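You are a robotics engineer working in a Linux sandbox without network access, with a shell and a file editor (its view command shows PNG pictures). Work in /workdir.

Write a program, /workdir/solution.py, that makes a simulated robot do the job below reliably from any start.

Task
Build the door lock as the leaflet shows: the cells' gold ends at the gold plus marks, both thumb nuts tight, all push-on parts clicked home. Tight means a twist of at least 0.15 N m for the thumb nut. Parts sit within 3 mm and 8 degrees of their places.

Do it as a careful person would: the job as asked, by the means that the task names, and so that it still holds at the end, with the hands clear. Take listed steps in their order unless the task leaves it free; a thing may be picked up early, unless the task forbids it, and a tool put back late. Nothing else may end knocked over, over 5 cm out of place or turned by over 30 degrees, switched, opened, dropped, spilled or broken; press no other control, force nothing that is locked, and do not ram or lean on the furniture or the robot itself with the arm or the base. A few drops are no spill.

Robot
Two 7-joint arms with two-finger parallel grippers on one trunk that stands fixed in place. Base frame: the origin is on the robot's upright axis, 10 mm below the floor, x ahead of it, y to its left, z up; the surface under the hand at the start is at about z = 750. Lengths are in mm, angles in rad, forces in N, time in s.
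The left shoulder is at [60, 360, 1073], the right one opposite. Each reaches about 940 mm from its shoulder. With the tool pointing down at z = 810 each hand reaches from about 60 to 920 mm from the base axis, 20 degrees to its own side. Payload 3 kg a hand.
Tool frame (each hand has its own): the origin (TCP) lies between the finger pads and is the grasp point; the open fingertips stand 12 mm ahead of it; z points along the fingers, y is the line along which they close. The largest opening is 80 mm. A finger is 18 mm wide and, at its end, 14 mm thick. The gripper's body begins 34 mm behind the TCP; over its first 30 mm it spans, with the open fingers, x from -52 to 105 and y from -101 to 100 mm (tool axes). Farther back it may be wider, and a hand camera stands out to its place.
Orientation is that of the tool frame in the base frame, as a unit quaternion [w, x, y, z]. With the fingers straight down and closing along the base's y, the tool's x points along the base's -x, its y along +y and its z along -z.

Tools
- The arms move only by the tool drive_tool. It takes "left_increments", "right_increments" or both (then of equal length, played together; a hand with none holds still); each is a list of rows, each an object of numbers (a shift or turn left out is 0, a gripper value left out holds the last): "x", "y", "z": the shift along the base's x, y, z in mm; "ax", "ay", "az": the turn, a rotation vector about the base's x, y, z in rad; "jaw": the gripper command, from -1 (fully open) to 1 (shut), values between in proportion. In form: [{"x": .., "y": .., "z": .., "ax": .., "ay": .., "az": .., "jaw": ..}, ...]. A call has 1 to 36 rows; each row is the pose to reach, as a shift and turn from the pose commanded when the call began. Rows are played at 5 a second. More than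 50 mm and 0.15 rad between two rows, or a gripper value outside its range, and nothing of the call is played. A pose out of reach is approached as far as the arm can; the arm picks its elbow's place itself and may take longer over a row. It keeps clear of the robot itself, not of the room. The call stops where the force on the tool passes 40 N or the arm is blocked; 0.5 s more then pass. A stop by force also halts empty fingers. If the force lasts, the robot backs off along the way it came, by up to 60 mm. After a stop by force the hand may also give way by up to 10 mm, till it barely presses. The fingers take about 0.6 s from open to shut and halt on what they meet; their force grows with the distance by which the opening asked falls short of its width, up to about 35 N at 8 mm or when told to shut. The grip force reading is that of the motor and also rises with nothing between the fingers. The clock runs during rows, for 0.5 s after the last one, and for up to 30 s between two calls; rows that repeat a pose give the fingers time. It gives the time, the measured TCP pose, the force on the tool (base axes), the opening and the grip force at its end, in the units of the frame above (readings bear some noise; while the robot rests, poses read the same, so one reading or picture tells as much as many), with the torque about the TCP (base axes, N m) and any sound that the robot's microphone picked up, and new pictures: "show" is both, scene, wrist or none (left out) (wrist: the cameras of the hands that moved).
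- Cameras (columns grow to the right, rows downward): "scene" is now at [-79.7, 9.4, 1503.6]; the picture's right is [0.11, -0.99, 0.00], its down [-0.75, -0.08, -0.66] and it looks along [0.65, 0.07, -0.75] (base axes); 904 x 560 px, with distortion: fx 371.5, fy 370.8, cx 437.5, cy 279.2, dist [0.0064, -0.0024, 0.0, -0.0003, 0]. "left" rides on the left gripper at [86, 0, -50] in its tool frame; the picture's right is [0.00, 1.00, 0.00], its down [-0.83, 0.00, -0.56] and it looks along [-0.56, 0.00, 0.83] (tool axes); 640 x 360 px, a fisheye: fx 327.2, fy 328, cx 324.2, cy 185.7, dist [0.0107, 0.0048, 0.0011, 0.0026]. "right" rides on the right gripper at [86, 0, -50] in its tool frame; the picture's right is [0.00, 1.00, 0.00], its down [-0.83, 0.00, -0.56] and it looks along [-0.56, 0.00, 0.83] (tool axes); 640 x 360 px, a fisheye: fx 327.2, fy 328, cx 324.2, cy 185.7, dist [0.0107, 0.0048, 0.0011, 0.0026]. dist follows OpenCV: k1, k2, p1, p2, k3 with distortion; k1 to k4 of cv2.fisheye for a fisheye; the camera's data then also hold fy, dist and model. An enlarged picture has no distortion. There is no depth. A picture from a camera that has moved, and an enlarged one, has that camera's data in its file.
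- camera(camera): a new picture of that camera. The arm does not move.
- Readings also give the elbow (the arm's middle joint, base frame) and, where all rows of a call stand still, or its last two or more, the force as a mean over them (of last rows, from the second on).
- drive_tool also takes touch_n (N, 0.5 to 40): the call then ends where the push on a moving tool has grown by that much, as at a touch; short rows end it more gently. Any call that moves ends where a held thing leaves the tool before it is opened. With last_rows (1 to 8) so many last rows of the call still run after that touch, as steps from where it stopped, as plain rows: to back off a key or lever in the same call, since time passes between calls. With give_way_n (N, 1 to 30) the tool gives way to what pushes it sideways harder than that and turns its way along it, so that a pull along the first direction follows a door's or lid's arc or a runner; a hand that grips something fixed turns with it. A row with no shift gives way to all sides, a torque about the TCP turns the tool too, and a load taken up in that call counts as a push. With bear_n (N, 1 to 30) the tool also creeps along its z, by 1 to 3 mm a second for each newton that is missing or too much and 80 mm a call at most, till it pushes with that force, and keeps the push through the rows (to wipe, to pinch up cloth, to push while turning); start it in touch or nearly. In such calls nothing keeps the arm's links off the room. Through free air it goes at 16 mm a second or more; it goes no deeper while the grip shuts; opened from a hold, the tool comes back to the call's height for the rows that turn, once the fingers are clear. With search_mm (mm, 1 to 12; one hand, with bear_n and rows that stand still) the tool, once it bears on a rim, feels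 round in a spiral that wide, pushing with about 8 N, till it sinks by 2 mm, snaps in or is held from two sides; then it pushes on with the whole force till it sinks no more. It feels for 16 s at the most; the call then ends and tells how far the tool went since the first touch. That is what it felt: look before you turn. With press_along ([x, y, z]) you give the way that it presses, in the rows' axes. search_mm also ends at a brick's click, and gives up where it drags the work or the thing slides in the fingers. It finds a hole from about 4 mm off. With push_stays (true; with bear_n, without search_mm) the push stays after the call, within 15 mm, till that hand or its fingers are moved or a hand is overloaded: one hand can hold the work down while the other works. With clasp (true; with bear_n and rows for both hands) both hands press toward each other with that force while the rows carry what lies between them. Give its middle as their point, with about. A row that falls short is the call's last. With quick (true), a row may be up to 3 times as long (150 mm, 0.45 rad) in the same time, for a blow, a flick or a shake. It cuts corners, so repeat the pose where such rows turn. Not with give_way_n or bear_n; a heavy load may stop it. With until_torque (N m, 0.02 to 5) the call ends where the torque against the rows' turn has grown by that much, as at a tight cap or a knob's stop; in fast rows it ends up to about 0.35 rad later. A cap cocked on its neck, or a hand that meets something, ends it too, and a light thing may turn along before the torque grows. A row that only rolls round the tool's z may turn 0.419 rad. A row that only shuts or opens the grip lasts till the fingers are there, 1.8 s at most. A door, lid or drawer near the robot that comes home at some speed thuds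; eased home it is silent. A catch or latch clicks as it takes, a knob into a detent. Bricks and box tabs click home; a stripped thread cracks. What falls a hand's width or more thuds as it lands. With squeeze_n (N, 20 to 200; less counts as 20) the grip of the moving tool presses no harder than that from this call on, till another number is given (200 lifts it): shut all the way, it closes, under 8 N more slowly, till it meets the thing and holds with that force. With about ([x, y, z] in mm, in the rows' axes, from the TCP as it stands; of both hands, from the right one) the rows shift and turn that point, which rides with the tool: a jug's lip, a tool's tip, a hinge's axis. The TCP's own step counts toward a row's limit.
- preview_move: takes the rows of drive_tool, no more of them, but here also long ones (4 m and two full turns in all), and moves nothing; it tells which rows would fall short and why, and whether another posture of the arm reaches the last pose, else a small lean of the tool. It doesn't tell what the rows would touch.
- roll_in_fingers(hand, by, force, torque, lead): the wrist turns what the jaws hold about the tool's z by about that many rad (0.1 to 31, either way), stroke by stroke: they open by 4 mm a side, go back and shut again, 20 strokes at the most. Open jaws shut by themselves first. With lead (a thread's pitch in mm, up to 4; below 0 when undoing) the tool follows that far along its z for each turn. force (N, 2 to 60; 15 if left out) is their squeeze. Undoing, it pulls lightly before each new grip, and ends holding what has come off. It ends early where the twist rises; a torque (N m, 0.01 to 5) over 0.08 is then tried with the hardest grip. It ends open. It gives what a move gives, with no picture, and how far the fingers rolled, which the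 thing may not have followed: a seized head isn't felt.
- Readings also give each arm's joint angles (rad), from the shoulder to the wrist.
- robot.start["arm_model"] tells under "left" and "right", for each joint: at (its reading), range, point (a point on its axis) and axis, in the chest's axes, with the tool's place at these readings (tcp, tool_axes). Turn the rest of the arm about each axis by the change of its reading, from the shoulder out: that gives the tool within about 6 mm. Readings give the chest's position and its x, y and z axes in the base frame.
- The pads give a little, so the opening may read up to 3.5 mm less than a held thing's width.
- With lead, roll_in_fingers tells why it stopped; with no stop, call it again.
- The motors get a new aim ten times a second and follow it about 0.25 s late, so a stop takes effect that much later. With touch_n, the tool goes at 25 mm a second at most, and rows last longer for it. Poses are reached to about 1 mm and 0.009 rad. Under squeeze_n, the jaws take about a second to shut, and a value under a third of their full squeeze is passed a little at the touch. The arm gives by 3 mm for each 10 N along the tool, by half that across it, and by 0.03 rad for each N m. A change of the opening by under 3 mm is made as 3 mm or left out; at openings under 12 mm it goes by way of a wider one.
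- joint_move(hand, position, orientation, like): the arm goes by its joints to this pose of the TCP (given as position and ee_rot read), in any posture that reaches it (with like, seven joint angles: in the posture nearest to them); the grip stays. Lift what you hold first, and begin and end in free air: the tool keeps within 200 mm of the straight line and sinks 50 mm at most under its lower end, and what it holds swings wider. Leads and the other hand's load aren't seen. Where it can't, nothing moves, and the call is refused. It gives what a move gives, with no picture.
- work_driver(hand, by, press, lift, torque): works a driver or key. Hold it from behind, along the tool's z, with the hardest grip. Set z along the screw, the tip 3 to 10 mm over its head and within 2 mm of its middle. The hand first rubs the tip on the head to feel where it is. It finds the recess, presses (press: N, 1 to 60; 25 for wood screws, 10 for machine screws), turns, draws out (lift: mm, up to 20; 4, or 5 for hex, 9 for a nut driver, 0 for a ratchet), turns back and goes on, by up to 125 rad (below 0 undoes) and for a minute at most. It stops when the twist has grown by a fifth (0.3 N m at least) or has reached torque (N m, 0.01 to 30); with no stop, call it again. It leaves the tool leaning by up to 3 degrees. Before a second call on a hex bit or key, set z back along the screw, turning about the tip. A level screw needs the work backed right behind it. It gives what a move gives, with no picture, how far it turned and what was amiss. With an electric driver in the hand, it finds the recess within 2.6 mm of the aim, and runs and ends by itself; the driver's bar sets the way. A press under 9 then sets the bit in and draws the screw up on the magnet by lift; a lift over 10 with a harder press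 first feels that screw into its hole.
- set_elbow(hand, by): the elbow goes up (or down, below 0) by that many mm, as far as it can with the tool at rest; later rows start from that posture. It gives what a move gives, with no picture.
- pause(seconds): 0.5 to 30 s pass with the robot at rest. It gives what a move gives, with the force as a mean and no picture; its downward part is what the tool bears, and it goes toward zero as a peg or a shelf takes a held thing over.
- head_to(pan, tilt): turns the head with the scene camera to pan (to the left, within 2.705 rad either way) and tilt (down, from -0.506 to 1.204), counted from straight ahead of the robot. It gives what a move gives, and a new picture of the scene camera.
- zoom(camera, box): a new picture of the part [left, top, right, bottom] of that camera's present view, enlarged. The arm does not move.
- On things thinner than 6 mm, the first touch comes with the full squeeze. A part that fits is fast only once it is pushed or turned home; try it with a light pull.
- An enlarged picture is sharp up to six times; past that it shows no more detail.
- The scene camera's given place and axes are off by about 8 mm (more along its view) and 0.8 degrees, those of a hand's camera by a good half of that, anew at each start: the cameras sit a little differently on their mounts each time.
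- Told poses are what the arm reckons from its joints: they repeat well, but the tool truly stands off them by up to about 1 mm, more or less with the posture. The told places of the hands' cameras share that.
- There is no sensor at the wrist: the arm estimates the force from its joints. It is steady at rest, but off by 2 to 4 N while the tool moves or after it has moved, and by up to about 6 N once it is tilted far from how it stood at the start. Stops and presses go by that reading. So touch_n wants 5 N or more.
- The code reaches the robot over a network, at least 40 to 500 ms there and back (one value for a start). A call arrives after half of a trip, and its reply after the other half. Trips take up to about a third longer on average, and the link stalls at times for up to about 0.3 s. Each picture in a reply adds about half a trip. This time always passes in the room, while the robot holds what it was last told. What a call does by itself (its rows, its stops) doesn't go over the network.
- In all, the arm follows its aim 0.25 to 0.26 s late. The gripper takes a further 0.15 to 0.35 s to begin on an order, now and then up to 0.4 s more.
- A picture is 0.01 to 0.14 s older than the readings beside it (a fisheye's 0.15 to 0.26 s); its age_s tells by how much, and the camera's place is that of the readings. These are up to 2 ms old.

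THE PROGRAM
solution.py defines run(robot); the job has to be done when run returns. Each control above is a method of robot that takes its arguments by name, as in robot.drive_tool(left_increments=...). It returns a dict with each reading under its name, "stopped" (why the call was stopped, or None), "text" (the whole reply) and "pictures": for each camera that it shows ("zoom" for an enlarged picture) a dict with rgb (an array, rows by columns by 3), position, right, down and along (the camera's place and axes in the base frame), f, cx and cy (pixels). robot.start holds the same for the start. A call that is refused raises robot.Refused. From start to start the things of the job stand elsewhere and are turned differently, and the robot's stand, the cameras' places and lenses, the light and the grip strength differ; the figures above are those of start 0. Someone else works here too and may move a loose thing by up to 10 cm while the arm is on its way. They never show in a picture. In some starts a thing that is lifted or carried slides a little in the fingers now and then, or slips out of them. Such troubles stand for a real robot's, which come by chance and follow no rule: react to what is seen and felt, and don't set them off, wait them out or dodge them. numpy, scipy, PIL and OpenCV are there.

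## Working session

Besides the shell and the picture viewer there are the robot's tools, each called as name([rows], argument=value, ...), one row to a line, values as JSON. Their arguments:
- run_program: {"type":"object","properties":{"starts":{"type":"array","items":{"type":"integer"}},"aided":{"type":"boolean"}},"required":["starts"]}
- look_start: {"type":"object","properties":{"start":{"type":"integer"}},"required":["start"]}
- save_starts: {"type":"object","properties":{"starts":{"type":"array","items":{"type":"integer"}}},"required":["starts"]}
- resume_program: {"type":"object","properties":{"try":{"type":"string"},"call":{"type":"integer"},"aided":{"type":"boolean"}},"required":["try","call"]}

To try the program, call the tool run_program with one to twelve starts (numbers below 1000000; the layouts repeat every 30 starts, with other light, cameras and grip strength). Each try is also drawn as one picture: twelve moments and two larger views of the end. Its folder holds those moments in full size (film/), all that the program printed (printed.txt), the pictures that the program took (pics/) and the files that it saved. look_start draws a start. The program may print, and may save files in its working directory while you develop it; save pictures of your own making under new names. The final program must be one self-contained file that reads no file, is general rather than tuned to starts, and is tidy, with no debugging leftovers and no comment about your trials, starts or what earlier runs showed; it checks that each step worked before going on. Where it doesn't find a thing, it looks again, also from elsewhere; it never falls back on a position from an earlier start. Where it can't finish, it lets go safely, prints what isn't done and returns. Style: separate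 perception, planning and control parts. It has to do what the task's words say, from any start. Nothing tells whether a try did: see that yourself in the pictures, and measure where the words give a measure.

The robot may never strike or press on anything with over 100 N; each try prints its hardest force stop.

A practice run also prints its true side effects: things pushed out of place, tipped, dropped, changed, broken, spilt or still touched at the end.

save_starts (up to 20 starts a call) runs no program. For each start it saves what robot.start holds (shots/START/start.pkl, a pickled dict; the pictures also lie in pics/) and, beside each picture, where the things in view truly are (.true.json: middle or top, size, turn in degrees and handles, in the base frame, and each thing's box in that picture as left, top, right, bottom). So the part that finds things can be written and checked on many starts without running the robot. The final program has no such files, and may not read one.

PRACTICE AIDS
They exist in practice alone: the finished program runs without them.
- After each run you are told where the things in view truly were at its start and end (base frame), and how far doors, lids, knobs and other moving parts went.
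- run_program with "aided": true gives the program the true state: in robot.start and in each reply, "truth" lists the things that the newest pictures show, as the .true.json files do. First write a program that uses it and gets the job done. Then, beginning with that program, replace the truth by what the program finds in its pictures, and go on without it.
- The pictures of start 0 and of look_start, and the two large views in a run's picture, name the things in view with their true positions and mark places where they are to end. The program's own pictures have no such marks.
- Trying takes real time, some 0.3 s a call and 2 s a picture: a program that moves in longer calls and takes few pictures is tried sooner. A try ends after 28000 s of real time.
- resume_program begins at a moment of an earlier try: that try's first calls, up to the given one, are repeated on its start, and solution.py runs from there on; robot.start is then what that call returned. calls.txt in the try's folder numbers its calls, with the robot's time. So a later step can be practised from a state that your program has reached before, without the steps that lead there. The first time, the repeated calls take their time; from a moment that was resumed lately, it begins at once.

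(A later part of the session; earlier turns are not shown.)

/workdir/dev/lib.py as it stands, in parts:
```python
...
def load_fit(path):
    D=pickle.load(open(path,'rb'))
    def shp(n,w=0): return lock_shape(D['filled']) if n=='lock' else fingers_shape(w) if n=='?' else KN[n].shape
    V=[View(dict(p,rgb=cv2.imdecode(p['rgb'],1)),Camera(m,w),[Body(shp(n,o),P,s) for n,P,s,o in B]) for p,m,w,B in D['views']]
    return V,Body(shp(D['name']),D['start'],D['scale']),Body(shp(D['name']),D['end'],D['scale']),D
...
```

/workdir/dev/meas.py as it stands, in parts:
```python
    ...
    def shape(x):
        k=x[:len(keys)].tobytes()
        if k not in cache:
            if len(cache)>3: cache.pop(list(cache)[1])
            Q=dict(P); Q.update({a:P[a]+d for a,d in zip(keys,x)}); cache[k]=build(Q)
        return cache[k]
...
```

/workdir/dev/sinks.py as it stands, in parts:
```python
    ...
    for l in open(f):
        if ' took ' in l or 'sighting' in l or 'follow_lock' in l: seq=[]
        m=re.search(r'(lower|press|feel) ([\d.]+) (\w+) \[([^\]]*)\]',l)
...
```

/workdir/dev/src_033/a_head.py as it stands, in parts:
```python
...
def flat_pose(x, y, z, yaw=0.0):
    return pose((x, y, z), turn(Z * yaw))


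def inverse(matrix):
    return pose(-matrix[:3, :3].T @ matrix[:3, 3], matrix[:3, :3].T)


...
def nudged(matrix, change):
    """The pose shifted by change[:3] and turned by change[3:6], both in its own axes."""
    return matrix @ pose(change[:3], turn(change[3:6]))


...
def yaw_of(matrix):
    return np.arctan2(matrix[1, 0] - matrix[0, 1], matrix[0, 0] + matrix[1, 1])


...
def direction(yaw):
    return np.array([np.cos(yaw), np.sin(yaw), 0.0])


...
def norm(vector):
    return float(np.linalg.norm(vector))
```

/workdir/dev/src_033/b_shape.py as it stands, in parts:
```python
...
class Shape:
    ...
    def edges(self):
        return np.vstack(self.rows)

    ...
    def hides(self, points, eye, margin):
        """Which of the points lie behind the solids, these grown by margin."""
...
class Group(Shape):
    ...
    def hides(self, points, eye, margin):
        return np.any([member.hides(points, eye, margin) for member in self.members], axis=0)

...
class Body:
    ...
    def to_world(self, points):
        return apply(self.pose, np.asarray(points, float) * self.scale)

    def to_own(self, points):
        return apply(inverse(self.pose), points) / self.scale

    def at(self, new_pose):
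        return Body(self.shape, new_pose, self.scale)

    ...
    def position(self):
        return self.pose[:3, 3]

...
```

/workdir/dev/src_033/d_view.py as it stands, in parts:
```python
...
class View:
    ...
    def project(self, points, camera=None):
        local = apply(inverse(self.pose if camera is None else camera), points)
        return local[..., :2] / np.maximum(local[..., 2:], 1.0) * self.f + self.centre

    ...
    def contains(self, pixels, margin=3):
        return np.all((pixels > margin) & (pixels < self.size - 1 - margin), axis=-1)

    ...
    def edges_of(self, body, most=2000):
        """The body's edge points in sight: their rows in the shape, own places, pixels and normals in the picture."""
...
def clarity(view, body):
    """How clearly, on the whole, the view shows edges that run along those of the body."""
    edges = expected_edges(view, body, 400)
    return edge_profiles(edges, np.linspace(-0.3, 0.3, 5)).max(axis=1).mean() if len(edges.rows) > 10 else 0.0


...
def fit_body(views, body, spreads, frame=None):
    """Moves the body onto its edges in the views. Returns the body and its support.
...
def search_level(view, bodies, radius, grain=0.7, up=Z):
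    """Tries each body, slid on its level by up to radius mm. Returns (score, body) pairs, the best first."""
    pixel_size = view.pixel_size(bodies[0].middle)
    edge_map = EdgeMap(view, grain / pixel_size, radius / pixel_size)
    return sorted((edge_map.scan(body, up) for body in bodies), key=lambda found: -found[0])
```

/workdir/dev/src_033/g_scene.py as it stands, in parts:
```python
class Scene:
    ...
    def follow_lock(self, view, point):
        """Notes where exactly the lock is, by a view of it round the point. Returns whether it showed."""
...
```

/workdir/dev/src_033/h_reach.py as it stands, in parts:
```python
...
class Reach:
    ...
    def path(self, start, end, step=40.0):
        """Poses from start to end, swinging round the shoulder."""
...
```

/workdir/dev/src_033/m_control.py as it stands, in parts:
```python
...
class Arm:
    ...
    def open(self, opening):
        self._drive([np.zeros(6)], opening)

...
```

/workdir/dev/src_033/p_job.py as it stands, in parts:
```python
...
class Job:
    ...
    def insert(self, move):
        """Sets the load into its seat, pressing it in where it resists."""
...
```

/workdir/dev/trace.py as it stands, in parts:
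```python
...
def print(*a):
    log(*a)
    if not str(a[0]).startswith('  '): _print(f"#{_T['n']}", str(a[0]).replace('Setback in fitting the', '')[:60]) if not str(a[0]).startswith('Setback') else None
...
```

```bash
cd /workdir && cat > /tmp/fl.py <<'E'
import sys,re,glob,collections,numpy as np
S=collections.defaultdict(list)
for f in sorted(sum((glob.glob(f'/workdir/runs/{r}_start*/trace.txt') for r in sys.argv[1:]),[])):
    seat='';pair=[]
    for l in open(f):
        m=re.search(r'== (\d+) (.*) real',l)
        if m: seat=f'{int(m[1]):02d} '+m[2]
        if 'follow_lock' in l:
            pair.append(l)
            if len(pair)==2:
                s=max(float(p.split()[-1]) for p in pair); S[seat].append(s)
                if s<0.56: print(f.split('/')[3][9:],seat,pair[0].split()[0],' | '.join(re.sub(r'\s+',' ',p.split('follow_lock lock')[1]) for p in pair))
                pair=[]
for k in sorted(S): print(k,len(S[k]),np.percentile(S[k],[0,10,50]).round(2))
E
python3 /tmp/fl.py 031 033; cat src/d_view.py | sed -n 95,275p
```

```text
20 08 thumb nut #236  [ 0.1 -0.1 1.1] [ 0 0 -1] sup 0.53  |  [-0. -1.4 1.1] [ 0 0 -1] sup 0.52 
20 12 relay #532  [ 0. -0.1 0.3] [0 0 1] sup 0.55  |  [ 0. -0.1 0.3] [0 0 1] sup 0.55 
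20 17 cell #680  [-0.8 1.4 0.5] [-3 2 -4] sup 0.53  |  [-0.2 -1.6 0.7] [-2 2 15] sup 0.53 
20 17 cell #690  [-0. -0.2 0.4] [-4 0 1] sup 0.53  |  [-1.1 -0.5 0.4] [-4 0 1] sup 0.53 
20 17 cell #704  [0.2 0.1 0.2] [-4 -1 1] sup 0.52  |  [-0.7 -1.1 0.4] [-3 0 17] sup 0.5 
23 16 cell #641  [-0.2 -0.3 0.4] [-2 0 1] sup 0.51  |  [0.4 0.1 0.4] [-2 0 1] sup 0.51 
23 17 cell #675  [ 0.1 -0.1 -0.1] [0 1 1] sup 0.54  |  [ 0.1 -0.1 -0.1] [0 1 1] sup 0.54 
25 08 thumb nut #263  [-0.6 0.6 0.4] [ 1 1 -3] sup 0.5  |  [0.1 0.6 0.4] [ 1 1 -3] sup 0.5 
25 14 cell #660  [-0. 0.9 0.4] [0 3 0] sup 0.55  |  [-0.1 -0.3 0.4] [0 3 0] sup 0.55 
25 16 cell #724  [-0.2 -0.1 0.3] [1 1 0] sup 0.54  |  [-0.2 -0.1 0.3] [1 1 0] sup 0.54 
25 17 cell #736  [ 1.3 -1.4 -0.1] [ 3 0 -1] sup 0.53  |  [ 1.3 -0.4 -0.1] [ 3 0 -1] sup 0.53 
25 17 cell #741  [-0. 0.6 0.9] [4 0 0] sup 0.49  |  [ 0.7 -0.5 1. ] [ 4 0 -5] sup 0.52 
25 17 cell #757  [ 0.5 -0.1 0.2] [ 3 -1 4] sup 0.51  |  [ 0.5 -0.1 0.2] [ 3 -1 4] sup 0.51 
25 18 battery cover #785  [-0.3 0.9 1.3] [2 2 3] sup 0.51  |  [0.3 0.3 1.3] [2 2 3] sup 0.51 
26 17 cell #853  [-0. -0.2 0.2] [ 0 7 -1] sup 0.54  |  [-0. 0.9 0.2] [ 0 7 -1] sup 0.54 
26 18 battery cover #896  [ 1.1 1.1 -0.1] [0 0 4] sup 0.5  |  [-0.3 0.2 -0.1] [ 0 0 -18] sup 0.43 
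27 17 cell #837  [ 0.2 -0.1 -0.1] [-4 2 0] sup 0.53  |  [-0.8 -0. -0.1] [-4 1 20] sup 0.53 
28 08 thumb nut #350  [-0. -0.2 0.3] [1 0 3] sup 0.48  |  [-0. -0.2 0.3] [1 0 3] sup 0.48 
28 08 thumb nut #364  [-0.3 1.1 -0.5] [ 0 -1 0] sup 0.52  |  [-0.3 -0. -0.5] [ 0 -1 0] sup 0.51 
28 17 cell #1005  [ 0.1 0.3 -0.5] [-4 4 0] sup 0.53  |  [-1. 0.7 -0.5] [-4 4 0] sup 0.53 
121 17 cell #780  [ 0. -0.1 0.4] [2 2 0] sup 0.52  |  [ 0. -0.1 0.4] [2 2 0] sup 0.52 
123 08 thumb nut #344  [ 0.4 -0.3 0.1] [-3 -2 -1] sup 0.53  |  [0.1 0.5 0.1] [-3 -2 -1] sup 0.53 
123 12 relay #626  [-0. 0.1 0. ] [ 3 -1 1] sup 0.52  |  [-0. 0.1 0. ] [ 3 -1 1] sup 0.52 
123 16 cell #747  [0.2 0.2 0.2] [ 1 -2 -1] sup 0.55  |  [-0.6 0.1 0.2] [ 1 -2 -1] sup 0.55 
123 17 cell #774  [-1.3 -0.4 0.3] [-6 1 -4] sup 0.51  |  [-0.3 -0.2 0.3] [-6 1 -4] sup 0.5 
123 17 cell #780  [0.2 0.1 0.3] [-5 1 -2] sup 0.51  |  [-0.6 -1.1 0.3] [-4 2 15] sup 0.5 
123 17 cell #795  [0.2 0.3 0.5] [-4 1 2] sup 0.5  |  [0.2 0.3 0.5] [-4 1 2] sup 0.5 
123 18 battery cover #824  [ 0.5 -0.2 0.6] [-1 -3 7] sup 0.52  |  [ 0.7 -0.1 -0.1] [0 0 7] sup 0.38 
125 08 thumb nut #345  [ 0.6 -2.1 1. ] [ 2 -1 11] sup 0.52  |  [ 0.6 -0.3 1. ] [ 2 -1 11] sup 0.53 
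125 15 cell #630  [ 0.1 -0.3 -0. ] [2 0 0] sup 0.55  |  [ 0.1 -0.3 -0. ] [2 0 0] sup 0.55 
125 17 cell #726  [ 0.3 -0. 0.4] [4 2 0] sup 0.55  |  [ 0.3 -0. 0.4] [4 2 0] sup 0.55 
126 05 sensor #170  [ 0. -0.1 -1.2] [-3 0 -1] sup 0.54  |  [-0.5 -2.1 -1.1] [ -1 -1 -17] sup 0.55 
126 07 gear cover #222  [ 0.5 0. -0.8] [-2 1 -1] sup 0.55  |  [-0.3 -0.2 -0.8] [-2 0 -1] sup 0.55 
126 18 battery cover #814  [ 0.2 -0.4 -0.3] [-1 1 -6] sup 0.42  |  [-0.3 0.1 -0.3] [-1 1 -6] sup 0.42 
126 18 battery cover #849  [ 0.3 -0.3 -0.7] [-1 0 -3] sup 0.46  |  [-0.3 -0.5 -0.6] [-1 1 -2] sup 0.42 
126 18 battery cover #885  [ 0.3 0.1 -0.5] [-1 1 -1] sup 0.41  |  [-0.3 0. -0.5] [-1 1 -1] sup 0.41 
126 18 battery cover #920  [ 0.1 -0.7 -0.5] [-1 1 -1] sup 0.42  |  [-0.4 -0.7 -0.5] [-1 1 -2] sup 0.47 
126 18 battery cover #955  [ 0.3 -0. -0.4] [-1 0 -3] sup 0.46  |  [-0.2 -0.2 -0.4] [-1 1 -2] sup 0.41 
126 18 battery cover #991  [ 0.3 -0.2 -0.5] [-1 1 -1] sup 0.41  |  [-0.1 -0.7 -0.5] [-2 0 0] sup 0.45 
126 18 battery cover #1026  [ 0.1 -0.6 -0.6] [-1 1 -1] sup 0.42  |  [-0.4 -0.1 -0.5] [-1 1 -1] sup 0.42 
126 18 battery cover #1061  [ 0.4 -0.1 -0.4] [-1 0 -2] sup 0.46  |  [-0.1 -0.2 -0.4] [-1 1 -3] sup 0.46 
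126 18 battery cover #1096  [ 0.2 -0.3 -0.6] [-2 1 -1] sup 0.42  |  [-0.4 -0.4 -0.6] [-1 1 -1] sup 0.42 
128 08 thumb nut #338  [-0.1 -0.1 0.8] [0 0 1] sup 0.49  |  [0.2 0.9 1. ] [0 0 8] sup 0.4 
128 08 thumb nut #352  [-0.8 -0.5 0.7] [-1 0 6] sup 0.54  |  [0.3 0.1 0.7] [0 0 6] sup 0.54 
128 17 cell #1125  [ 0.2 0.5 -0. ] [3 2 1] sup 0.54  |  [ 0.2 0.5 -0. ] [3 2 1] sup 0.54 
131 16 cell #634  [-0.1 -0. 0.1] [ 3 2 -1] sup 0.52  |  [-0.1 -0. 0.1] [ 3 2 -1] sup 0.52 
131 16 cell #648  [-0.1 -0.1 0. ] [ 2 3 -1] sup 0.53  |  [-0.1 -0.1 0. ] [ 2 3 -1] sup 0.53 
00 circuit board 48 [0.64 0.66 0.72]
01 deadbolt 48 [0.59 0.63 0.7 ]
02 yellow gear 55 [0.57 0.62 0.68]
03 white gear 46 [0.6  0.62 0.68]
04 black gear 46 [0.59 0.62 0.67]
05 sensor 73 [0.55 0.6  0.63]
06 motor 69 [0.57 0.59 0.63]
07 gear cover 42 [0.55 0.58 0.7 ]
08 thumb nut 65 [0.48 0.53 0.67]
09 thumb nut 77 [0.58 0.62 0.69]
10 button 44 [0.57 0.65 0.7 ]
11 knob 45 [0.56 0.58 0.67]
12 relay 73 [0.52 0.59 0.68]
13 buzzer 63 [0.57 0.62 0.65]
14 cell 63 [0.55 0.6  0.65]
15 cell 63 [0.55 0.59 0.64]
16 cell 64 [0.51 0.56 0.62]
17 cell 63 [0.5  0.52 0.59]
18 battery cover 53 [0.41 0.46 0.64]
    found: np.ndarray
    weights: np.ndarray
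    pixel_size: np.ndarray

    def misses(self, body, camera=None):
        """How far, in mm, each edge point lies off its edge."""
        pixels = self.view.project(body.to_world(self.own), camera)
        return np.sum((pixels - self.found) * self.normals, axis=1) * self.pixel_size


def match_edges(view, body, reach):
    """Searches across each edge of the body, by about reach mm, for a step in colour."""
    rows, own, pixels, normals = view.edges_of(body)
    pixel_size = view.pixel_size(body.to_world(own))
    if len(rows) == 0:
        return Matches(view, rows, own, normals, pixels, np.zeros(0), pixel_size)
    spread = np.maximum(reach / pixel_size, 1.2)[:, None]
    half = int(min(2 * np.median(spread), 60)) + 3
    steps = np.arange(-half - 1, half + 2)
    track = pixels[:, None] + steps[None, :, None] * normals[:, None]
    along = (normals[:, ::-1] * (1, -1))[:, None]
    profile = sum(view.colours(track + k * along) for k in (-1.5, 0, 1.5)) / 3
    step = np.linalg.norm(profile[:, 2:] - profile[:, :-2], axis=2) / 2
    strength = step / (step + 3.0)
    peak = (step[:, 1:-1] > step[:, :-2]) & (step[:, 1:-1] >= step[:, 2:])
    merit = peak * strength[:, 1:-1] ** 2 * np.exp(-0.5 * (steps[2:-2] / spread) ** 2)
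    each, best = np.arange(len(rows)), merit.argmax(axis=1)
    before, top, after = (step[each, best + k] for k in range(3))
    shift = steps[best + 2] + np.clip(0.5 * (after - before) / (2 * top - before - after + 1e-6), -0.5, 0.5)
    found = pixels + shift[:, None] * normals
    weights = strength[each, best + 1] ** 2 * (merit[each, best] > 0.01) * view.contains(found)
    return Matches(view, rows, own, normals, found, weights, pixel_size)


EDGE_NOISE = 0.35      # mm; well above a single point's noise, since neighbours err alike


def robust_step(misses_at, weights, reach, values, spreads, centre=0.0):
    """One damped Gauss-Newton step on values, which are known beforehand to lie within spreads of centre."""
    spreads = np.asarray(spreads, float)
    misses = misses_at(values)
    slopes = np.array([(misses_at(values + 1e-3 * spread * direction) - misses) / 1e-3
                       for spread, direction in zip(spreads, np.eye(len(values)))]).T
    change = np.zeros(len(values))
    for _ in range(4):
        left = misses + slopes @ change
        weight = weights / (1 + (left / (0.5 * reach)) ** 2) ** 2 / EDGE_NOISE ** 2
        normal = slopes.T @ (slopes * weight[:, None]) + np.eye(len(values))
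        change = -np.linalg.solve(normal, slopes.T @ (weight * misses) + (values - centre) / spreads)
    return values + change * spreads


def support(matches, body, tolerance=0.3):
    """The share of the body's edges in sight that the pictures bear out."""
    count = sum(len(m.rows) for m in matches)
    near = [np.abs(m.misses(body)) < np.maximum(tolerance, 1.2 * m.pixel_size) for m in matches]
    return sum(np.sum((m.weights > 0.1) & close) for m, close in zip(matches, near)) / max(count, 20)


def edge_profiles(matches, steps):
    """How clearly an edge runs along each edge point at each step, in mm, across it."""
    across, along = matches.normals[:, None], matches.normals[:, None, ::-1] * (1, -1)
    track = matches.found[:, None] + (steps / matches.pixel_size[:, None])[..., None] * across
    rise, stray = (np.sum((matches.view.colours(track + way) - matches.view.colours(track - way)) ** 2, axis=2) / 4
                   for way in (across, along))
    whole = rise + stray + 1e-6
    level = 2.0 + 0.5 * gaussian_filter1d(np.sqrt(whole), 3, axis=1)
    return (rise / whole) ** 3 * whole / (whole + level ** 2)


def expected_edges(view, body, most):
    """Matches that take each edge to be just where the body has it."""
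    rows, own, pixels, normals = view.edges_of(body, most)
    return Matches(view, rows, own, normals, pixels, np.ones(len(rows)), view.pixel_size(body.to_world(own)))


def clarity(view, body):
    """How clearly, on the whole, the view shows edges that run along those of the body."""
    edges = expected_edges(view, body, 400)
    return edge_profiles(edges, np.linspace(-0.3, 0.3, 5)).max(axis=1).mean() if len(edges.rows) > 10 else 0.0


def best_basin(views, moved, change, spreads, scatter):
    """Climbs the edge profiles from many changes scattered round this one, and returns the best that it comes to."""
    matches = [m for m in (expected_edges(view, moved(change), 500 // len(views)) for view in views) if len(m.rows)]
    if not matches:
        return change
    slopes = np.array([np.concatenate([m.misses(moved(change + 1e-3 * step)) for m in matches]) / 1e-3
                       for step in np.diag(spreads)]).T
    doubt = max(scatter * norm(slopes) / np.sqrt(len(slopes)), 1.2)
    steps = np.linspace(-3.5, 3.5, 81) * doubt
    pitch, apart = steps[1] - steps[0], steps[:, None] - steps
    profiles = np.vstack([edge_profiles(m, steps) for m in matches])
    trials = scatter * np.random.default_rng(0).normal(size=(300, len(spreads))) * np.linspace(0, 1.5, 300)[:, None]

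    def read(table):
        return table[np.arange(len(table)), np.clip(np.round(trials @ slopes.T / pitch).astype(int) + 40, 0, 80)]

    for blur in np.geomspace(0.8 * doubt, max(0.25, 1.3 * pitch), 12):
        kernel = np.exp(-0.5 * (apart / blur) ** 2) * pitch / (2.5 * blur)
        strength = profiles @ kernel
        pull = profiles @ (kernel * apart) / (strength + 0.05)
        trust = 50 / (len(slopes) * blur ** 2)
        normal = 0.6 * trust * slopes.T @ slopes + np.eye(len(spreads))
        trials += np.linalg.solve(normal, (trust * read(pull) @ slopes - trials - change / spreads).T).T
    merit = 150 * read(strength).mean(axis=1) - 0.5 * np.sum((trials + change / spreads) ** 2, axis=1)
    return change + trials[merit.argmax()] * spreads


def fit_body(views, body, spreads, frame=None):
    """Moves the body onto its edges in the views. Returns the body and its support.

    It may shift and turn by about spreads, along and about the axes of frame. A seventh spread frees its size.
    """
    frame = pose(body.position) if frame is None else frame
    in_frame = inverse(frame) @ body.pose

    def moved(change):
        return Body(body.shape, nudged(frame, change) @ in_frame, body.scale * (1 + sum(change[6:])))

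    spreads, change = np.array(spreads, float), np.zeros(len(spreads))
    for scatter in (1.0, 0.4):
        change = best_basin(views, moved, change, spreads, scatter)
    for reach in (0.6, 0.4, 0.3, 0.3):
        matches = [match_edges(view, moved(change), reach) for view in views]
        change = robust_step(lambda c: np.concatenate([m.misses(moved(c)) for m in matches]),
                             np.concatenate([m.weights for m in matches]), reach, change, spreads)
    return moved(change), support(matches, moved(change))


class EdgeMap:
    """How clearly each place of a view lies on an edge of each direction, at a coarser pixel size."""
    DIRECTIONS = 8

    def __init__(self, view, shrink, reach):
        self.view, self.shrink = view, max(shrink, 1.0)
        self.reach = int(reach / self.shrink) + 1
        image = cv2.GaussianBlur(view.rgb.astype(np.float32), (0, 0), max(0.5 * self.shrink, 0.8))
        image = cv2.resize(image, None, fx=1 / self.shrink, fy=1 / self.shrink, interpolation=cv2.INTER_LINEAR)
        across, down = (cv2.Scharr(image, cv2.CV_32F, *order) / 32 for order in ((1, 0), (0, 1)))
        whole = np.sqrt(np.sum(across ** 2 + down ** 2, axis=2)) + 1e-6
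        level = 3.0 + 0.6 * cv2.GaussianBlur(whole, (0, 0), 2.5)
        layers = []
        for angle in np.arange(self.DIRECTIONS) * np.pi / self.DIRECTIONS:
            part = np.linalg.norm(across * np.cos(angle) + down * np.sin(angle), axis=2)
            layers.append(np.pad((part / whole) ** 8 * whole ** 2 / (whole ** 2 + level ** 2), (self.reach, self.reach + 2)))
        self.layers = np.array(layers, np.float32)

    def _cells(self, body, most):
        """The layer, column and row of each of the body's edge points in sight."""
        _, _, pixels, normals = self.view.edges_of(body, most)
        layers = np.round(np.arctan2(normals[:, 1], normals[:, 0]) / np.pi * self.DIRECTIONS) % self.DIRECTIONS
        return np.c_[layers, np.round((pixels + 0.5) / self.shrink - 0.5)].astype(int)

    def _tally(self, layers, cells):
        """The mean of the layers over the cells, for each shift within the reach."""
        side = 2 * self.reach + 1
        total = np.zeros((side, side), np.float32)
        for layer, u, v in cells:
            total += layers[layer, v:v + side, u:u + side]
        return total / max(len(cells), 20)

    def scores(self, body):
        """How well the body's edges are borne out at each shift within the reach."""
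        return self._tally(self.layers, self._cells(body, 160))

    def scan(self, body, up):
        """Slides the body, at right angles to up, as far as the reach. Returns the best score and the body there."""
        own, scores = self.view.edges_of(body)[1], self.scores(body)
        v, u = np.unravel_index(scores.argmax(), scores.shape)
        middle = body.to_world(own.mean(axis=0)) if len(own) else body.middle
        pixel = self.view.project(middle) + (np.array([u, v]) - self.reach) * self.shrink
        return scores[v, u], body.at(shifted(body.pose, self.view.on_level(pixel, middle @ up, up) - middle))


def search_level(view, bodies, radius, grain=0.7, up=Z):
    """Tries each body, slid on its level by up to radius mm. Returns (score, body) pairs, the best first."""
    pixel_size = view.pixel_size(bodies[0].middle)
    edge_map = EdgeMap(view, grain / pixel_size, radius / pixel_size)
    return sorted((edge_map.scan(body, up) for body in bodies), key=lambda found: -found[0])
```

```bash
cd /workdir && cat dev/lib.py | head -60; cat > /tmp/fl2.py <<'E'
import sys,glob,re; sys.path.insert(0,'/workdir/dev')
from lib import *
E
ls runs/033_start126/fits | grep follow | head -3
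```

```text
import sys,pickle,copy,glob,json,time,os
exec(''.join(open(f).read() for f in sorted(glob.glob('/workdir/src/[a-y]_*.py'))))
np.set_printoptions(precision=3,suppress=True,linewidth=170)
def overlay(view,body,reach=0.3,up=1):
    im=cv2.resize(view.rgb,None,fx=up,fy=up,interpolation=cv2.INTER_CUBIC).copy()
    m=match_edges(view,body,reach); px=view.project(body.to_world(m.own)); ms=m.misses(body)
    for p,w,e,s in zip(px,m.weights,ms,m.pixel_size):
        c=(0,255,0) if w>0.1 and abs(e)<max(0.3,1.2*s) else (255,0,255)
        cv2.circle(im,tuple(np.round(((p+0.5)*up-0.5)*16).astype(int)),14,c,-1,cv2.LINE_AA,4)
    return im
_m=open('/workdir/dev/meas.py').read(); exec(_m[_m.index('def save'):_m.index('def refine')])
KN={k.name:k for k in list(globals().values()) if isinstance(k,Kind)}
def lock_shape(filled):
    s=Scene(); s.seats=leaflet_seats([1,-1,1,-1]); s.filled={s.seats[k]:y for k,y in filled.items()}; return s.lock_kind().shape
def load_fit(path):
    D=pickle.load(open(path,'rb'))
    def shp(n,w=0): return lock_shape(D['filled']) if n=='lock' else fingers_shape(w) if n=='?' else KN[n].shape
    V=[View(dict(p,rgb=cv2.imdecode(p['rgb'],1)),Camera(m,w),[Body(shp(n,o),P,s) for n,P,s,o in B]) for p,m,w,B in D['views']]
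    return V,Body(shp(D['name']),D['start'],D['scale']),Body(shp(D['name']),D['end'],D['scale']),D
def refit(build,P,sets,reaches=(1.2,0.8,0.5,0.4,0.3,0.3),ps=1.0,gs=(1,1,.5,.004,.004,.02)):
    """sets = [(views, body)]; fits shape parameters P (dict) + a pose per set"""
    keys=list(P); n=len(keys); x=np.zeros(n+6*len(sets)); sp=np.r_[[ps]*n,gs*len(sets)]
    @lru_cache(64)
    def shp(t): return build(**{k:P[k]+d for k,d in zip(keys,t)})
    def bods(x): return [Body(shp(tuple(x[:n])),nudged(b.pose,x[n+6*i:][:6]),b.scale) for i,(_,b) in enumerate(sets)]
    for r in reaches:
        M=[(i,match_edges(v,b,r)) for i,((V,_),b) in enumerate(zip(sets,bods(x))) for v in V]; N=len(bods(x)[0].shape.edges)
        def f(x):
            B=bods(x)
            if len(B[0].shape.edges)!=N: B=[Body(bods(x0)[0].shape,b.pose,b.scale) for b in B]
            return np.concatenate([replace(m,own=B[i].shape.outline(B[i].to_own(m.view.eye))[0][m.rows]).misses(B[i]) for i,m in M])
        x0=x; x=robust_step(f,np.concatenate([m.weights for _,m in M]),r,x,sp)
    print({k:round(float(P[k]+d),2) for k,d in zip(keys,x)},[round(float(support([match_edges(v,b,.3) for v in V],b)),2) for (V,_),b in zip(sets,bods(x))])
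    return bods(x)
def load_pic(path):
    J=json.load(open(path[:-4]+'.json')); J['rgb']=cv2.imread(path)[...,::-1].copy(); return J
def load_state(path):
    D=pickle.load(open(path,'rb')); S=Scene(); S.level,S.scale,S.table_rim,S.seats=D['level'],D['scale'],D['rim'],leaflet_seats([1,-1,1,-1])
    P=[Part(KN[n],Body(KN[n].shape,p,S.scale)) for n,p in D['parts'] if n in KN]; S.lock,S.loose=P[0],P[1:]
    B=[Body(Shape().box(*np.c_[b[0][0],b[0][1]].ravel(),show=''),p) for b,p in D['boxes']]; S.leaflet,S.clutter=B[:1],B[1:]
    S.filled={S.seats[k]:y for k,y in D['filled'].items()}; S._remodel()
    return S,D
def states(run): return sorted(glob.glob(f'/workdir/runs/{run}/state/*.pkl'),key=lambda f:int(f.split('/')[-1][:-4]))
def overviews(run):
    fs=sorted(glob.glob(f'/workdir/runs/{run}/pics/*_zoom.png'),key=lambda f:int(f.split('/')[-1].split('_')[0]))
    fs=[f for f in fs if json.load(open(f[:-4]+'.json'))['position'][2]>1400]
    return [fs[k:k+8] for k in range(0,len(fs),8)]
def first_scene(run):
    """the first state, surveyed anew with the present code"""
    S,D=load_state(states(run)[0]); lock=S.lock.body; v=View(stitch([load_pic(f) for f in overviews(run)[0]]),Camera(*D['head'])); S.take_in(v); S.lock.body=S.lock.body.at(lock.pose); return S,v
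0057_follow_lock.pkl
0062_follow_lock.pkl
0076_follow_lock.pkl
```

```bash
cd /workdir && cat > /tmp/fl2.py <<'E'
import sys,glob,re; sys.path.insert(0,'/workdir/dev')
from lib import *
rng=np.random.default_rng(int(sys.argv[1])); fs=sorted(glob.glob('/workdir/runs/03[13]_start*/fits/*follow_lock.pkl'))
hard=[f'/workdir/runs/{a}/fits/{b:04d}_follow_lock.pkl' for a,b in [('033_start126',814),('033_start126',885),('033_start128',338),('031_start28',350),('031_start26',896),('033_start123',824),('033_start123',795),('031_start25',263),('031_start20',236),('031_start25',785)]][int(sys.argv[1])::2]
out=[]
for f in hard+list(rng.choice(fs,45,replace=False)):
    V,a,b,D=load_fit(f); view=V[0]; frame=D['frame']; row=[]
    def go(d,yaw):
        lock=b.at(nudged(frame,np.r_[d*direction(rng.uniform(0,7)),Z*yaw*rng.choice([-1,1])])@inverse(frame)@b.pose)
        lock=lock.at(flat_pose(*lock.position[:2],a.position[2],yaw_of(lock.pose)))
        guesses=[lock.at(nudged(frame,np.r_[0,0,0,Z*y])@inverse(frame)@lock.pose) for y in np.arange(-5,6)*.02]
        fits=[fit_body([view],g,(1.5,1.5,.7,.003,.003,.015),frame) for g in (lock,search_level(view,guesses,10)[0][1])]
        body,share=fits[1] if fits[1][1]>fits[0][1]+.01 else fits[0]
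        return [norm((body.to_world(b.to_own(frame[:3,3]))-frame[:3,3])[:2]),share,clarity(view,body)]
    row=[go(0,0),go(4,.02),go(16,.05),go(6,.2),go(40,.4)]; out.append(row)
    if f in hard: print(f[14:-16],np.round(row,2).tolist())
pickle.dump(out,open(f'/tmp/fl2_{sys.argv[1]}.pkl','wb'))
E
export OMP_NUM_THREADS=1; (python3 /tmp/fl2.py 0 & python3 /tmp/fl2.py 1; wait); python3 - <<'E'
import pickle,numpy as np
R=np.array(sum((pickle.load(open(f'/tmp/fl2_{k}.pkl','rb')) for k in (0,1)),[]))
for k in range(5): print(k,'err',np.percentile(R[:,k,0],[0,50,90,100]).round(1),'share',np.percentile(R[:,k,1],[0,5,50,90,100]).round(2),'clar',np.percentile(R[:,k,2],[0,5,50,90,100]).round(2),'mean',np.percentile(R[:,k,1:].mean(1),[0,5,50,90,100]).round(2))
A=R.reshape(-1,3); W=A[A[:,0]>2.5]; print(len(W),np.percentile(W[:,1],[50,90,97,100]).round(2),np.percentile(W[:,2],[50,90,97,100]).round(2),np.percentile(W[:,1:].mean(1),[50,90,97,100]).round(2))
E
```

```text
033_start126/fits/0885 [[0.0, 0.41, 0.59], [0.52, 0.45, 0.58], [14.1, 0.36, 0.39], [4.14, 0.31, 0.48], [39.98, 0.35, 0.47]]
031_start28/fits/0350 [[0.09, 0.5, 0.57], [0.83, 0.54, 0.56], [0.81, 0.55, 0.56], [3.18, 0.26, 0.3], [40.58, 0.09, 0.09]]
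033_start123/fits/0824 [[1.19, 0.53, 0.49], [1.27, 0.52, 0.5], [1.03, 0.49, 0.49], [5.36, 0.33, 0.37], [37.34, 0.14, 0.1]]
031_start25/fits/0263 [[0.01, 0.52, 0.48], [0.01, 0.51, 0.48], [0.03, 0.52, 0.48], [4.18, 0.28, 0.32], [27.81, 0.11, 0.13]]
031_start25/fits/0785 [[0.01, 0.51, 0.46], [0.02, 0.51, 0.46], [5.43, 0.39, 0.41], [12.02, 0.33, 0.33], [30.09, 0.48, 0.4]]
033_start126/fits/0814 [[0.7, 0.49, 0.6], [0.55, 0.48, 0.6], [8.94, 0.4, 0.46], [3.75, 0.29, 0.48], [31.02, 0.2, 0.23]]
033_start128/fits/0338 [[0.13, 0.39, 0.54], [0.32, 0.44, 0.53], [0.17, 0.42, 0.54], [1.02, 0.31, 0.36], [23.27, 0.21, 0.22]]
031_start26/fits/0896 [[4.23, 0.56, 0.6], [4.67, 0.53, 0.59], [7.16, 0.37, 0.42], [5.18, 0.41, 0.46], [30.46, 0.26, 0.2]]
033_start123/fits/0795 [[0.01, 0.5, 0.57], [0.23, 0.5, 0.56], [5.59, 0.33, 0.4], [5.62, 0.33, 0.38], [19.87, 0.22, 0.23]]
031_start20/fits/0236 [[0.01, 0.53, 0.48], [0.06, 0.52, 0.48], [0.05, 0.52, 0.48], [4.1, 0.23, 0.31], [49.04, 0.1, 0.12]]
033_start123/fits/0795 [[0.01, 0.5, 0.57], [0.02, 0.5, 0.56], [0.2, 0.5, 0.56], [5.59, 0.34, 0.44], [29.17, 0.23, 0.16]]
0 err [0.  0.  0.1 4.2] share [0.39 0.5  0.66 0.73 0.79] clar [0.46 0.54 0.63 0.7  0.75] mean [0.46 0.51 0.64 0.7  0.75]
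1 err [0.  0.  0.3 4.7] share [0.44 0.5  0.66 0.73 0.8 ] clar [0.46 0.53 0.63 0.7  0.75] mean [0.49 0.51 0.64 0.7  0.75]
2 err [ 0.   0.1 10.2 19.2] share [0.26 0.29 0.61 0.7  0.78] clar [0.24 0.31 0.59 0.69 0.74] mean [0.27 0.29 0.61 0.68 0.74]
3 err [ 0.3  4.8  7.9 12.1] share [0.15 0.26 0.33 0.4  0.51] clar [0.22 0.29 0.36 0.46 0.54] mean [0.21 0.28 0.34 0.43 0.52]
4 err [19.9 37.5 41.2 49. ] share [0.09 0.13 0.22 0.32 0.48] clar [0.09 0.12 0.18 0.23 0.47] mean [0.09 0.12 0.21 0.27 0.44]
219 [0.3  0.4  0.46 0.58] [0.29 0.43 0.53 0.6 ] [0.3  0.41 0.48 0.58]
```

```bash
cd /workdir && sed -n 1,94p src/d_view.py | grep -n "def \|class " ; grep -h -B0 "sighting" runs/03[13]_start*/trace.txt | wc -l; cat > /tmp/fl3.py <<'E'
import sys,glob,re,collections; sys.path.insert(0,'/workdir/dev')
from lib import *
S=collections.defaultdict(list)
for f in sorted(glob.glob('/workdir/runs/03[13]_start*/trace.txt')):
    first=False
    for l in open(f):
        m=re.search(r'== (\d+) (.*) real',l)
        if m: seat=int(m[1]); first=True; sh=0
        if 'sighting' in l: sh=float(l.split()[-1])
        if 'follow_lock' in l and first:
            first=False
            if seat in (0,1,4,5,7,8,9,10,11,12,14,17,18):
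                V,a,b,D=load_fit(f[:-9]+f'fits/{int(l.split()[0][1:]):04d}_follow_lock.pkl'); v=V[0]; p=D['frame'][:3,3]
                e=b.to_world(b.shape.edges[:,:3]); e=e[np.linalg.norm((e-p)[:,:2],axis=1)<85]
                vis=v.contains(v.project(e))&~v.blockers[-1].hides(e,v.eye,-.25)
                S[seat].append((len(e),vis.sum(),len(v.edges_of(b,90000)[0]),sh))
for k in sorted(S):
    A=np.array(S[k]); print(k,A[0,0],np.percentile(A[:,1],[0,20,50,100]).round(),np.percentile(A[:,2],[0,20,50,100]).round(),(A[:,3]!=0).sum())
print(np.array(S[18])[:,1:].astype(int).tolist())
E
OMP_NUM_THREADS=1 python3 /tmp/fl3.py
```

```text
6:class Camera:
12:class View:
15:    def __init__(self, picture, camera, blockers=()):
26:    def eye(self):
30:    def smooth(self):
33:    def around(self, point, radius):
40:    def behind(self, *bodies):
43:    def moved(self, shift):
46:    def project(self, points, camera=None):
50:    def on_level(self, pixels, height, up=Z):
56:    def pixel_size(self, points):
59:    def contains(self, pixels, margin=3):
62:    def colours(self, pixels):
68:    def shows(self, body, own):
76:    def edges_of(self, body, most=2000):
89:class Matches:
71
0 1371 [ 849.  918. 1062. 1320.] [1257. 1481. 1670. 1894.] 0
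1 1539.0 [ 868. 1093. 1271. 1583.] [1017. 1186. 1394. 1668.] 10
4 4168 [2784. 2993. 3271. 4034.] [2715. 2821. 2958. 3283.] 0
5 4247 [1696. 3775. 3886. 4706.] [1248. 3163. 3596. 4498.] 0
7 6186.0 [ 327.  632.  991. 2709.] [ 239.  511. 1034. 1943.] 14
8 4194 [2895. 3391. 3722. 4459.] [ 431.  524.  679. 1177.] 0
9 6884 [2070. 5917. 6156. 7005.] [ 956. 1274. 1664. 2302.] 0
10 6400 [4937. 5597. 5948. 6597.] [ 757. 1078. 1579. 1978.] 0
11 7549 [6549. 6726. 6892. 8111.] [1151. 1260. 1340. 2088.] 0
12 2812 [1534. 2041. 2268. 3087.] [1152. 1509. 1896. 2160.] 0
14 6891 [4789. 4943. 5528. 7147.] [1598. 2438. 2620. 2688.] 0
17 3745 [3054. 3306. 3454. 4078.] [2163. 2178. 2217. 2301.] 0
18 6250.0 [ 701. 1094. 1725. 4485.] [ 649.  869. 1022. 1307.] 11
[[4303, 1307, 0], [701, 649, 0], [1619, 883, 30], [4398, 1187, 0], [1704, 919, 30], [1897, 1000, 0], [1094, 869, 0], [1659, 932, 0], [1056, 866, 0], [996, 789, 0], [1813, 984, 0], [1692, 944, 0], [4485, 1270, 0], [1229, 884, 0], [1040, 811, 0], [1093, 837, 0], [1731, 1041, 60], [1749, 1055, 60], [1749, 1045, 60], [1689, 1029, 60], [1719, 1038, 60], [1745, 1042, 60], [1725, 1028, 60], [1712, 1022, 60], [1742, 1040, 60], [3227, 902, 0], [3335, 1160, 0], [3361, 1144, 0], [3150, 1079, 0], [4005, 1165, 0], [878, 743, 0]]
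```

```bash
cd /workdir && grep -h "twist\|tighten" runs/033_start126/trace.txt | grep -v "roll_in_fingers" | cut -c1-170 | head -50; grep -c "twist False" runs/03[13]_start*/trace.txt | tr '\n' ' ' | sed 's/runs\///g; s/\/trace.txt//g'; for r in runs/03[13]_start*; do echo -n "$(grep -h ' took True' $r/trace.txt | awk '{s+=$NF;n++} END {printf "%.0f ", s/n}')"; done
```

```text
#265 495s      tighten thumb nut [-0.9  0.1 -0.5] [3 1 0] sup 0.91
#272 504s      tighten thumb nut [ 0.2  0.6 -0.3] [1 3 0] sup 0.64
#279 513s      tighten thumb nut [-0.2 -0.6 -0.8] [ 0 -1  0] sup 0.85
#286 522s      tighten thumb nut [-0.2  0.7 -0.6] [0 3 0] sup 0.71
#293 532s      tighten thumb nut [-0.1 -0.2 -0.4] [0 0 0] sup 0.95
#300 542s      tighten thumb nut [-0.4 -0.9 -0.3] [ 1 -1  0] sup 0.94
#307 552s      tighten thumb nut [-0.7 -0.4 -0.6] [-1  1  0] sup 0.77
#314 561s      tighten thumb nut [ 0.1 -0.  -0.7] [ 1 -1  0] sup 0.94
#321 572s      tighten thumb nut [-0.9  0.9 -0.6] [-1 -1  0] sup 0.73
#328 581s      tighten thumb nut [-0.5 -0.4 -0.1] [ 0 -2  0] sup 0.8
#335 591s      tighten thumb nut [0.  0.3 0. ] [0 3 0] sup 0.69
#337 604s      twist True the twist at the wrist rose to the torque asked for 0.035 2 [ 1.23  0.88 -0.46  1.63  0.52  0.76  0.8 ]
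#378 680s      tighten thumb nut [-0.5 -0.1 -0.1] [1 0 0] sup 0.9
#385 689s      tighten thumb nut [ 0.5  0.2 -0.2] [1 2 0] sup 0.82
#392 698s      tighten thumb nut [-0.4  0.1 -0.7] [0 3 0] sup 0.68
#399 708s      tighten thumb nut [ 0.4 -0.3 -0.3] [ 1 -2  0] sup 0.8
#406 718s      tighten thumb nut [-0.8  0.1 -1. ] [1 3 0] sup 0.68
#413 727s      tighten thumb nut [-0.2 -0.1 -0.5] [-1  1  0] sup 0.69
#420 737s      tighten thumb nut [ 1.  -0.   0.2] [ 0 -2  0] sup 0.71
#427 747s      tighten thumb nut [-0.5  0.3 -1. ] [0 1 0] sup 0.76
#434 756s      tighten thumb nut [-0.2 -0.1 -0.7] [ 2 -1  0] sup 0.82
#441 765s      tighten thumb nut [-0.7  0.2 -0.4] [2 2 0] sup 0.73
#448 774s      tighten thumb nut [0.2 0.3 0.7] [ 0 -1  0] sup 0.82
#450 788s      twist False None 3.997 2 [ 0.13  0.7   0.65  2.09 -0.75  0.6  -2.18]
#458 803s      tighten thumb nut [-0.3  0.  -0.4] [1 0 0] sup 0.82
#460 822s      twist False None 3.997 3 [ 0.1   0.71  0.68  2.1  -0.79  0.6  -2.15]
#468 837s      tighten thumb nut [-0.5  0.   0.1] [0 0 0] sup 0.79
#470 860s      twist False None 3.997 3 [ 0.26  0.64  0.52  2.11 -0.62  0.54 -1.26]
#478 874s      tighten thumb nut [0.2 0.5 0.2] [-1 -2  0] sup 0.76
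#480 886s      twist False None 3.997 2 [ 0.09  0.71  0.7   2.1  -0.81  0.62 -2.15]
#488 902s      tighten thumb nut [-0.6  0.  -0.3] [-1  0  0] sup 0.8
#490 922s      twist False None 3.997 3 [ 0.09  0.71  0.69  2.09 -0.81  0.62 -2.12]
#498 937s      tighten thumb nut [-0.   0.3  0. ] [1 0 0] sup 0.8
#500 956s      twist False None 3.997 3 [ 0.09  0.71  0.69  2.1  -0.82  0.61 -2.14]
#508 971s      tighten thumb nut [-0.3  0.2  0.1] [ 0 -2  0] sup 0.8
#510 992s      twist False None 3.997 3 [ 0.09  0.71  0.69  2.1  -0.81  0.61 -2.13]
#518 1007s      tighten thumb nut [-0.8  0.4 -0.3] [0 0 0] sup 0.8
#520 1018s      twist False None 3.997 2 [ 0.08  0.72  0.7   2.1  -0.82  0.62 -2.14]
#528 1034s      tighten thumb nut [-1.   0.2  0.1] [-1  2  0] sup 0.64
#530 1046s      twist False None 3.997 2 [ 0.08  0.71  0.7   2.1  -0.82  0.62 -2.14]
#538 1061s      tighten thumb nut [-0.   0.5  0. ] [-1  1  0] sup 0.68
#540 1074s      twist True the twist at the wrist rose to the torque asked for 0.035 2 [ 0.84  0.54 -0.02  2.16  0.03  0.44  1.28]
031_start19:0 031_start20:0 031_start21:0 031_start22:0 031_start23:0 031_start24:0 031_start25:0 031_start26:2 031_start27:2 031_start28:2 031_start29:2 031_start44:0 033_start120:0 033_start121:1 033_start122:0 033_start123:0 033_start124:1 033_start125:0 033_start126:9 033_start127:0 033_start128:1 033_start129:0 033_start130:0 033_start131:0 41 35 38 33 44 34 35 32 34 27 35 30 26 35 31 28 38 27 27 27 37 32 36 41 
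```

```bash
cd /workdir && awk '{n=substr($1,2)+0} n>=280&&n<=800' runs/033_start128/trace.txt | grep -E "Setback|DROP|hunt|move|took|spot|survey|==" | cut -c1-165; ls runs/033_start128; grep -i -h "peg" -r runs/033_start128/*.txt shots/8/*.json shots/8/pics/*.true.json 2>/dev/null | cut -c1-300 | head -5
```

```text
#287 540s == 8 thumb nut real 654
#287 540s   move thumb nut left [497.  22. 734.] -> seat lean 0.0 cost 1.7 weak 0.0 w 23 tilt 0.0 0.0
#289 546s      spot thumb nut [-1.2 -0.5 -0.1] 4 sup 1.0 col 1.0
#294 552s      took True width -1.0 37.0
#295 552s    DROP thumb nut [490.4, 15.1, 802.1]
#295 553s Setback in fitting the thumb nut: the left arm was stopped: stopped in row 5 (left hand): the held thing left the tool; the commanded pose is now the measu
#307 562s   survey 11 of 11 lock 1.42 [('thumb nut', 0.97)]
#307 562s == 8 thumb nut real 697
#313 586s   hunt thumb nut [ 495. -157.] 8s at [ 495. -158.    6.] tilt 0.01 sup 0.81 col 0.96
#313 586s   move thumb nut left [ 495. -158.  734.] -> seat lean 0.0 cost 1.8 weak 0.0 w 23 tilt 0.0 0.0
#319 613s      spot thumb nut [-0.4 -0.6 -0.3] -7 sup 0.98 col 1.0
#324 618s      took True width -1.0 37.0
#338 636s Setback in fitting the thumb nut: the case is not where it was
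#349 645s   survey 10 of 10 lock 1.4 [('thumb nut', 1.08)]
#349 645s == 8 thumb nut real 797
#446 809s == 9 thumb nut real 1030
#446 809s   move thumb nut right [ 623. -278.  734.] -> seat lean 0.0 cost 1.7 weak 0.0 w 23 tilt 0.0 0.0
#450 823s      spot thumb nut [-8.8  0.3  0.2] 1 sup 0.47 col 1.0
#456 829s      took True width -0.2 36.8
#505 890s Setback in fitting the thumb nut: the thumb nut does not go into its seat
#523 912s   survey 10 of 10 lock 1.42 [('thumb nut', 1.03)]
#523 912s == 9 thumb nut real 1159
#530 940s   hunt thumb nut [518. -12.] 12s at [517. -23.  10.] tilt 1.17 sup 0.56 col 0.85
#530 940s   move thumb nut left [512. -26. 741.] -> [540. 180. 734.] lean 0.25 cost 14.4 weak 10.2 w 23 tilt 1.17 0.02
#536 969s      spot thumb nut [  3.9 -10.4  15.1] 478 sup 0.41 col 0.5
#536 969s Setback in fitting the thumb nut: the thumb nut is not where it was
#547 977s   survey 10 of 10 lock 1.41 [('thumb nut', 1.0)]
#547 977s == 9 thumb nut real 1223
#554 1003s   hunt thumb nut [518. -11.] 12s at [508. -30.  16.] tilt 1.94 sup 0.47 col 0.99
#561 1030s   hunt thumb nut [471.  67.] 13s at [463.  67.   6.] tilt 3.08 sup 0.69 col 0.78
#561 1030s   move thumb nut left [463.  67. 746.] -> [540. 120. 747.] lean 0.06 cost 5.3 weak 3.3 w 23 tilt 3.08 3.08
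#567 1074s      spot thumb nut [ 0.1 -0.6  0.4] 1403 sup 0.9 col 0.0
#572 1080s      took True width -1.0 37.1
#585 1107s   hunt thumb nut [540. 120.] 13s at [540. 120.   6.] tilt 3.09 sup 0.70 col 0.79
#585 1107s   move thumb nut left [540. 119. 746.] -> [565. 177. 747.] lean 0.44 cost 41.9 weak 36.8 w 23 tilt 3.09 1.71
#587 1127s      spot thumb nut [-0.1 -0.6 -0.1] 344 sup 0.88 col 0.0
#593 1134s      took True width -1.4 36.9
#605 1162s   hunt thumb nut [560. 181.] 13s at [567. 176.  14.] tilt 1.82 sup 0.38 col 0.96
#613 1195s   hunt thumb nut [471.  67.] 13s at [493.  63.  50.] tilt 2.11 sup 0.27 col 1.00
#620 1224s   hunt thumb nut [416. 113.] 13s at [386. 145.  34.] tilt 1.04 sup 0.40 col 0.97
#627 1252s   hunt thumb nut [410.  38.] 13s at [456.  89.  12.] tilt 1.76 sup 0.38 col 0.94
#634 1281s   hunt thumb nut [356. 118.] 13s at [350.  89.   2.] tilt 0.11 sup 0.49 col 0.95
#641 1309s   hunt thumb nut [523. -30.] 13s at [517. -23.  10.] tilt 1.13 sup 0.53 col 0.83
#648 1336s   hunt thumb nut [350.  43.] 12s at [348.  88.   4.] tilt 0.01 sup 0.65 col 0.97
#648 1336s Setback in fitting the thumb nut: no way was found to bring the thumb nut to its seat
#660 1376s   survey 10 of 10 lock 1.42 [('thumb nut', 1.08)]
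#660 1376s == 9 thumb nut real 1678
#667 1403s   hunt thumb nut [516. -23.] 13s at [517. -23.  10.] tilt 1.12 sup 0.55 col 0.85
#674 1430s   hunt thumb nut [348.  88.] 12s at [349.  88.   4.] tilt 0.01 sup 0.66 col 1.00
#674 1430s Setback in fitting the thumb nut: no way was found to bring the thumb nut to its seat
#686 1470s   survey 10 of 10 lock 1.41 [('thumb nut', 1.1)]
#686 1470s == 9 thumb nut real 1819
#693 1496s   hunt thumb nut [517. -22.] 13s at [508. -31.  15.] tilt 1.99 sup 0.51 col 1.00
#700 1523s   hunt thumb nut [349.  88.] 12s at [350.  88.   2.] tilt 0.11 sup 0.51 col 0.98
#707 1551s   hunt thumb nut [357. 117.] 12s at [349.  89.   4.] tilt 0.01 sup 0.60 col 0.90
#707 1551s Setback in fitting the thumb nut: no way was found to bring the thumb nut to its seat
#719 1592s   survey 10 of 10 lock 1.4 [('thumb nut', 1.18)]
#719 1592s == 9 thumb nut real 1977
#726 1617s   hunt thumb nut [564. 181.] 12s at [561. 180.  12.] tilt 1.59 sup 0.69 col 0.50
#735 1652s   hunt thumb nut [349.  89.] 13s at [350.  88.   3.] tilt 0.11 sup 0.53 col 0.98
#742 1680s   hunt thumb nut [357. 117.] 12s at [351.  88.   3.] tilt 0.10 sup 0.57 col 0.88
#742 1680s Setback in fitting the thumb nut: no way was found to bring the thumb nut to its seat
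#754 1721s   survey 10 of 10 lock 1.41 [('thumb nut', 1.1)]
#754 1721s == 9 thumb nut real 2132
#761 1747s   hunt thumb nut [563. 181.] 12s at [562. 179.  11.] tilt 1.58 sup 0.69 col 0.50
#761 1747s   move thumb nut left [567. 176. 745.] -> [541. 179. 735.] lean 0.44 cost 18.8 weak 13.5 w 23 tilt 1.58 0.2
#763 1765s      spot thumb nut [-0.1  0.4  0.1] 0 sup 0.95 col 0.33
#768 1771s      took True width -1.4 37.3
#774 1784s   move thumb nut left [539. 181. 734.] -> seat lean 0.0 cost 1.7 weak 0.0 w 23 tilt 0.0 0.0
#776 1788s      spot thumb nut [ 0.4  2.1 -0.4] -3 sup 0.97 col 1.0
#781 1794s      took True width -1.0 36.9
calls.txt
film
film.png
fits
pics
printed.txt
solution.py
state
trace.txt
```

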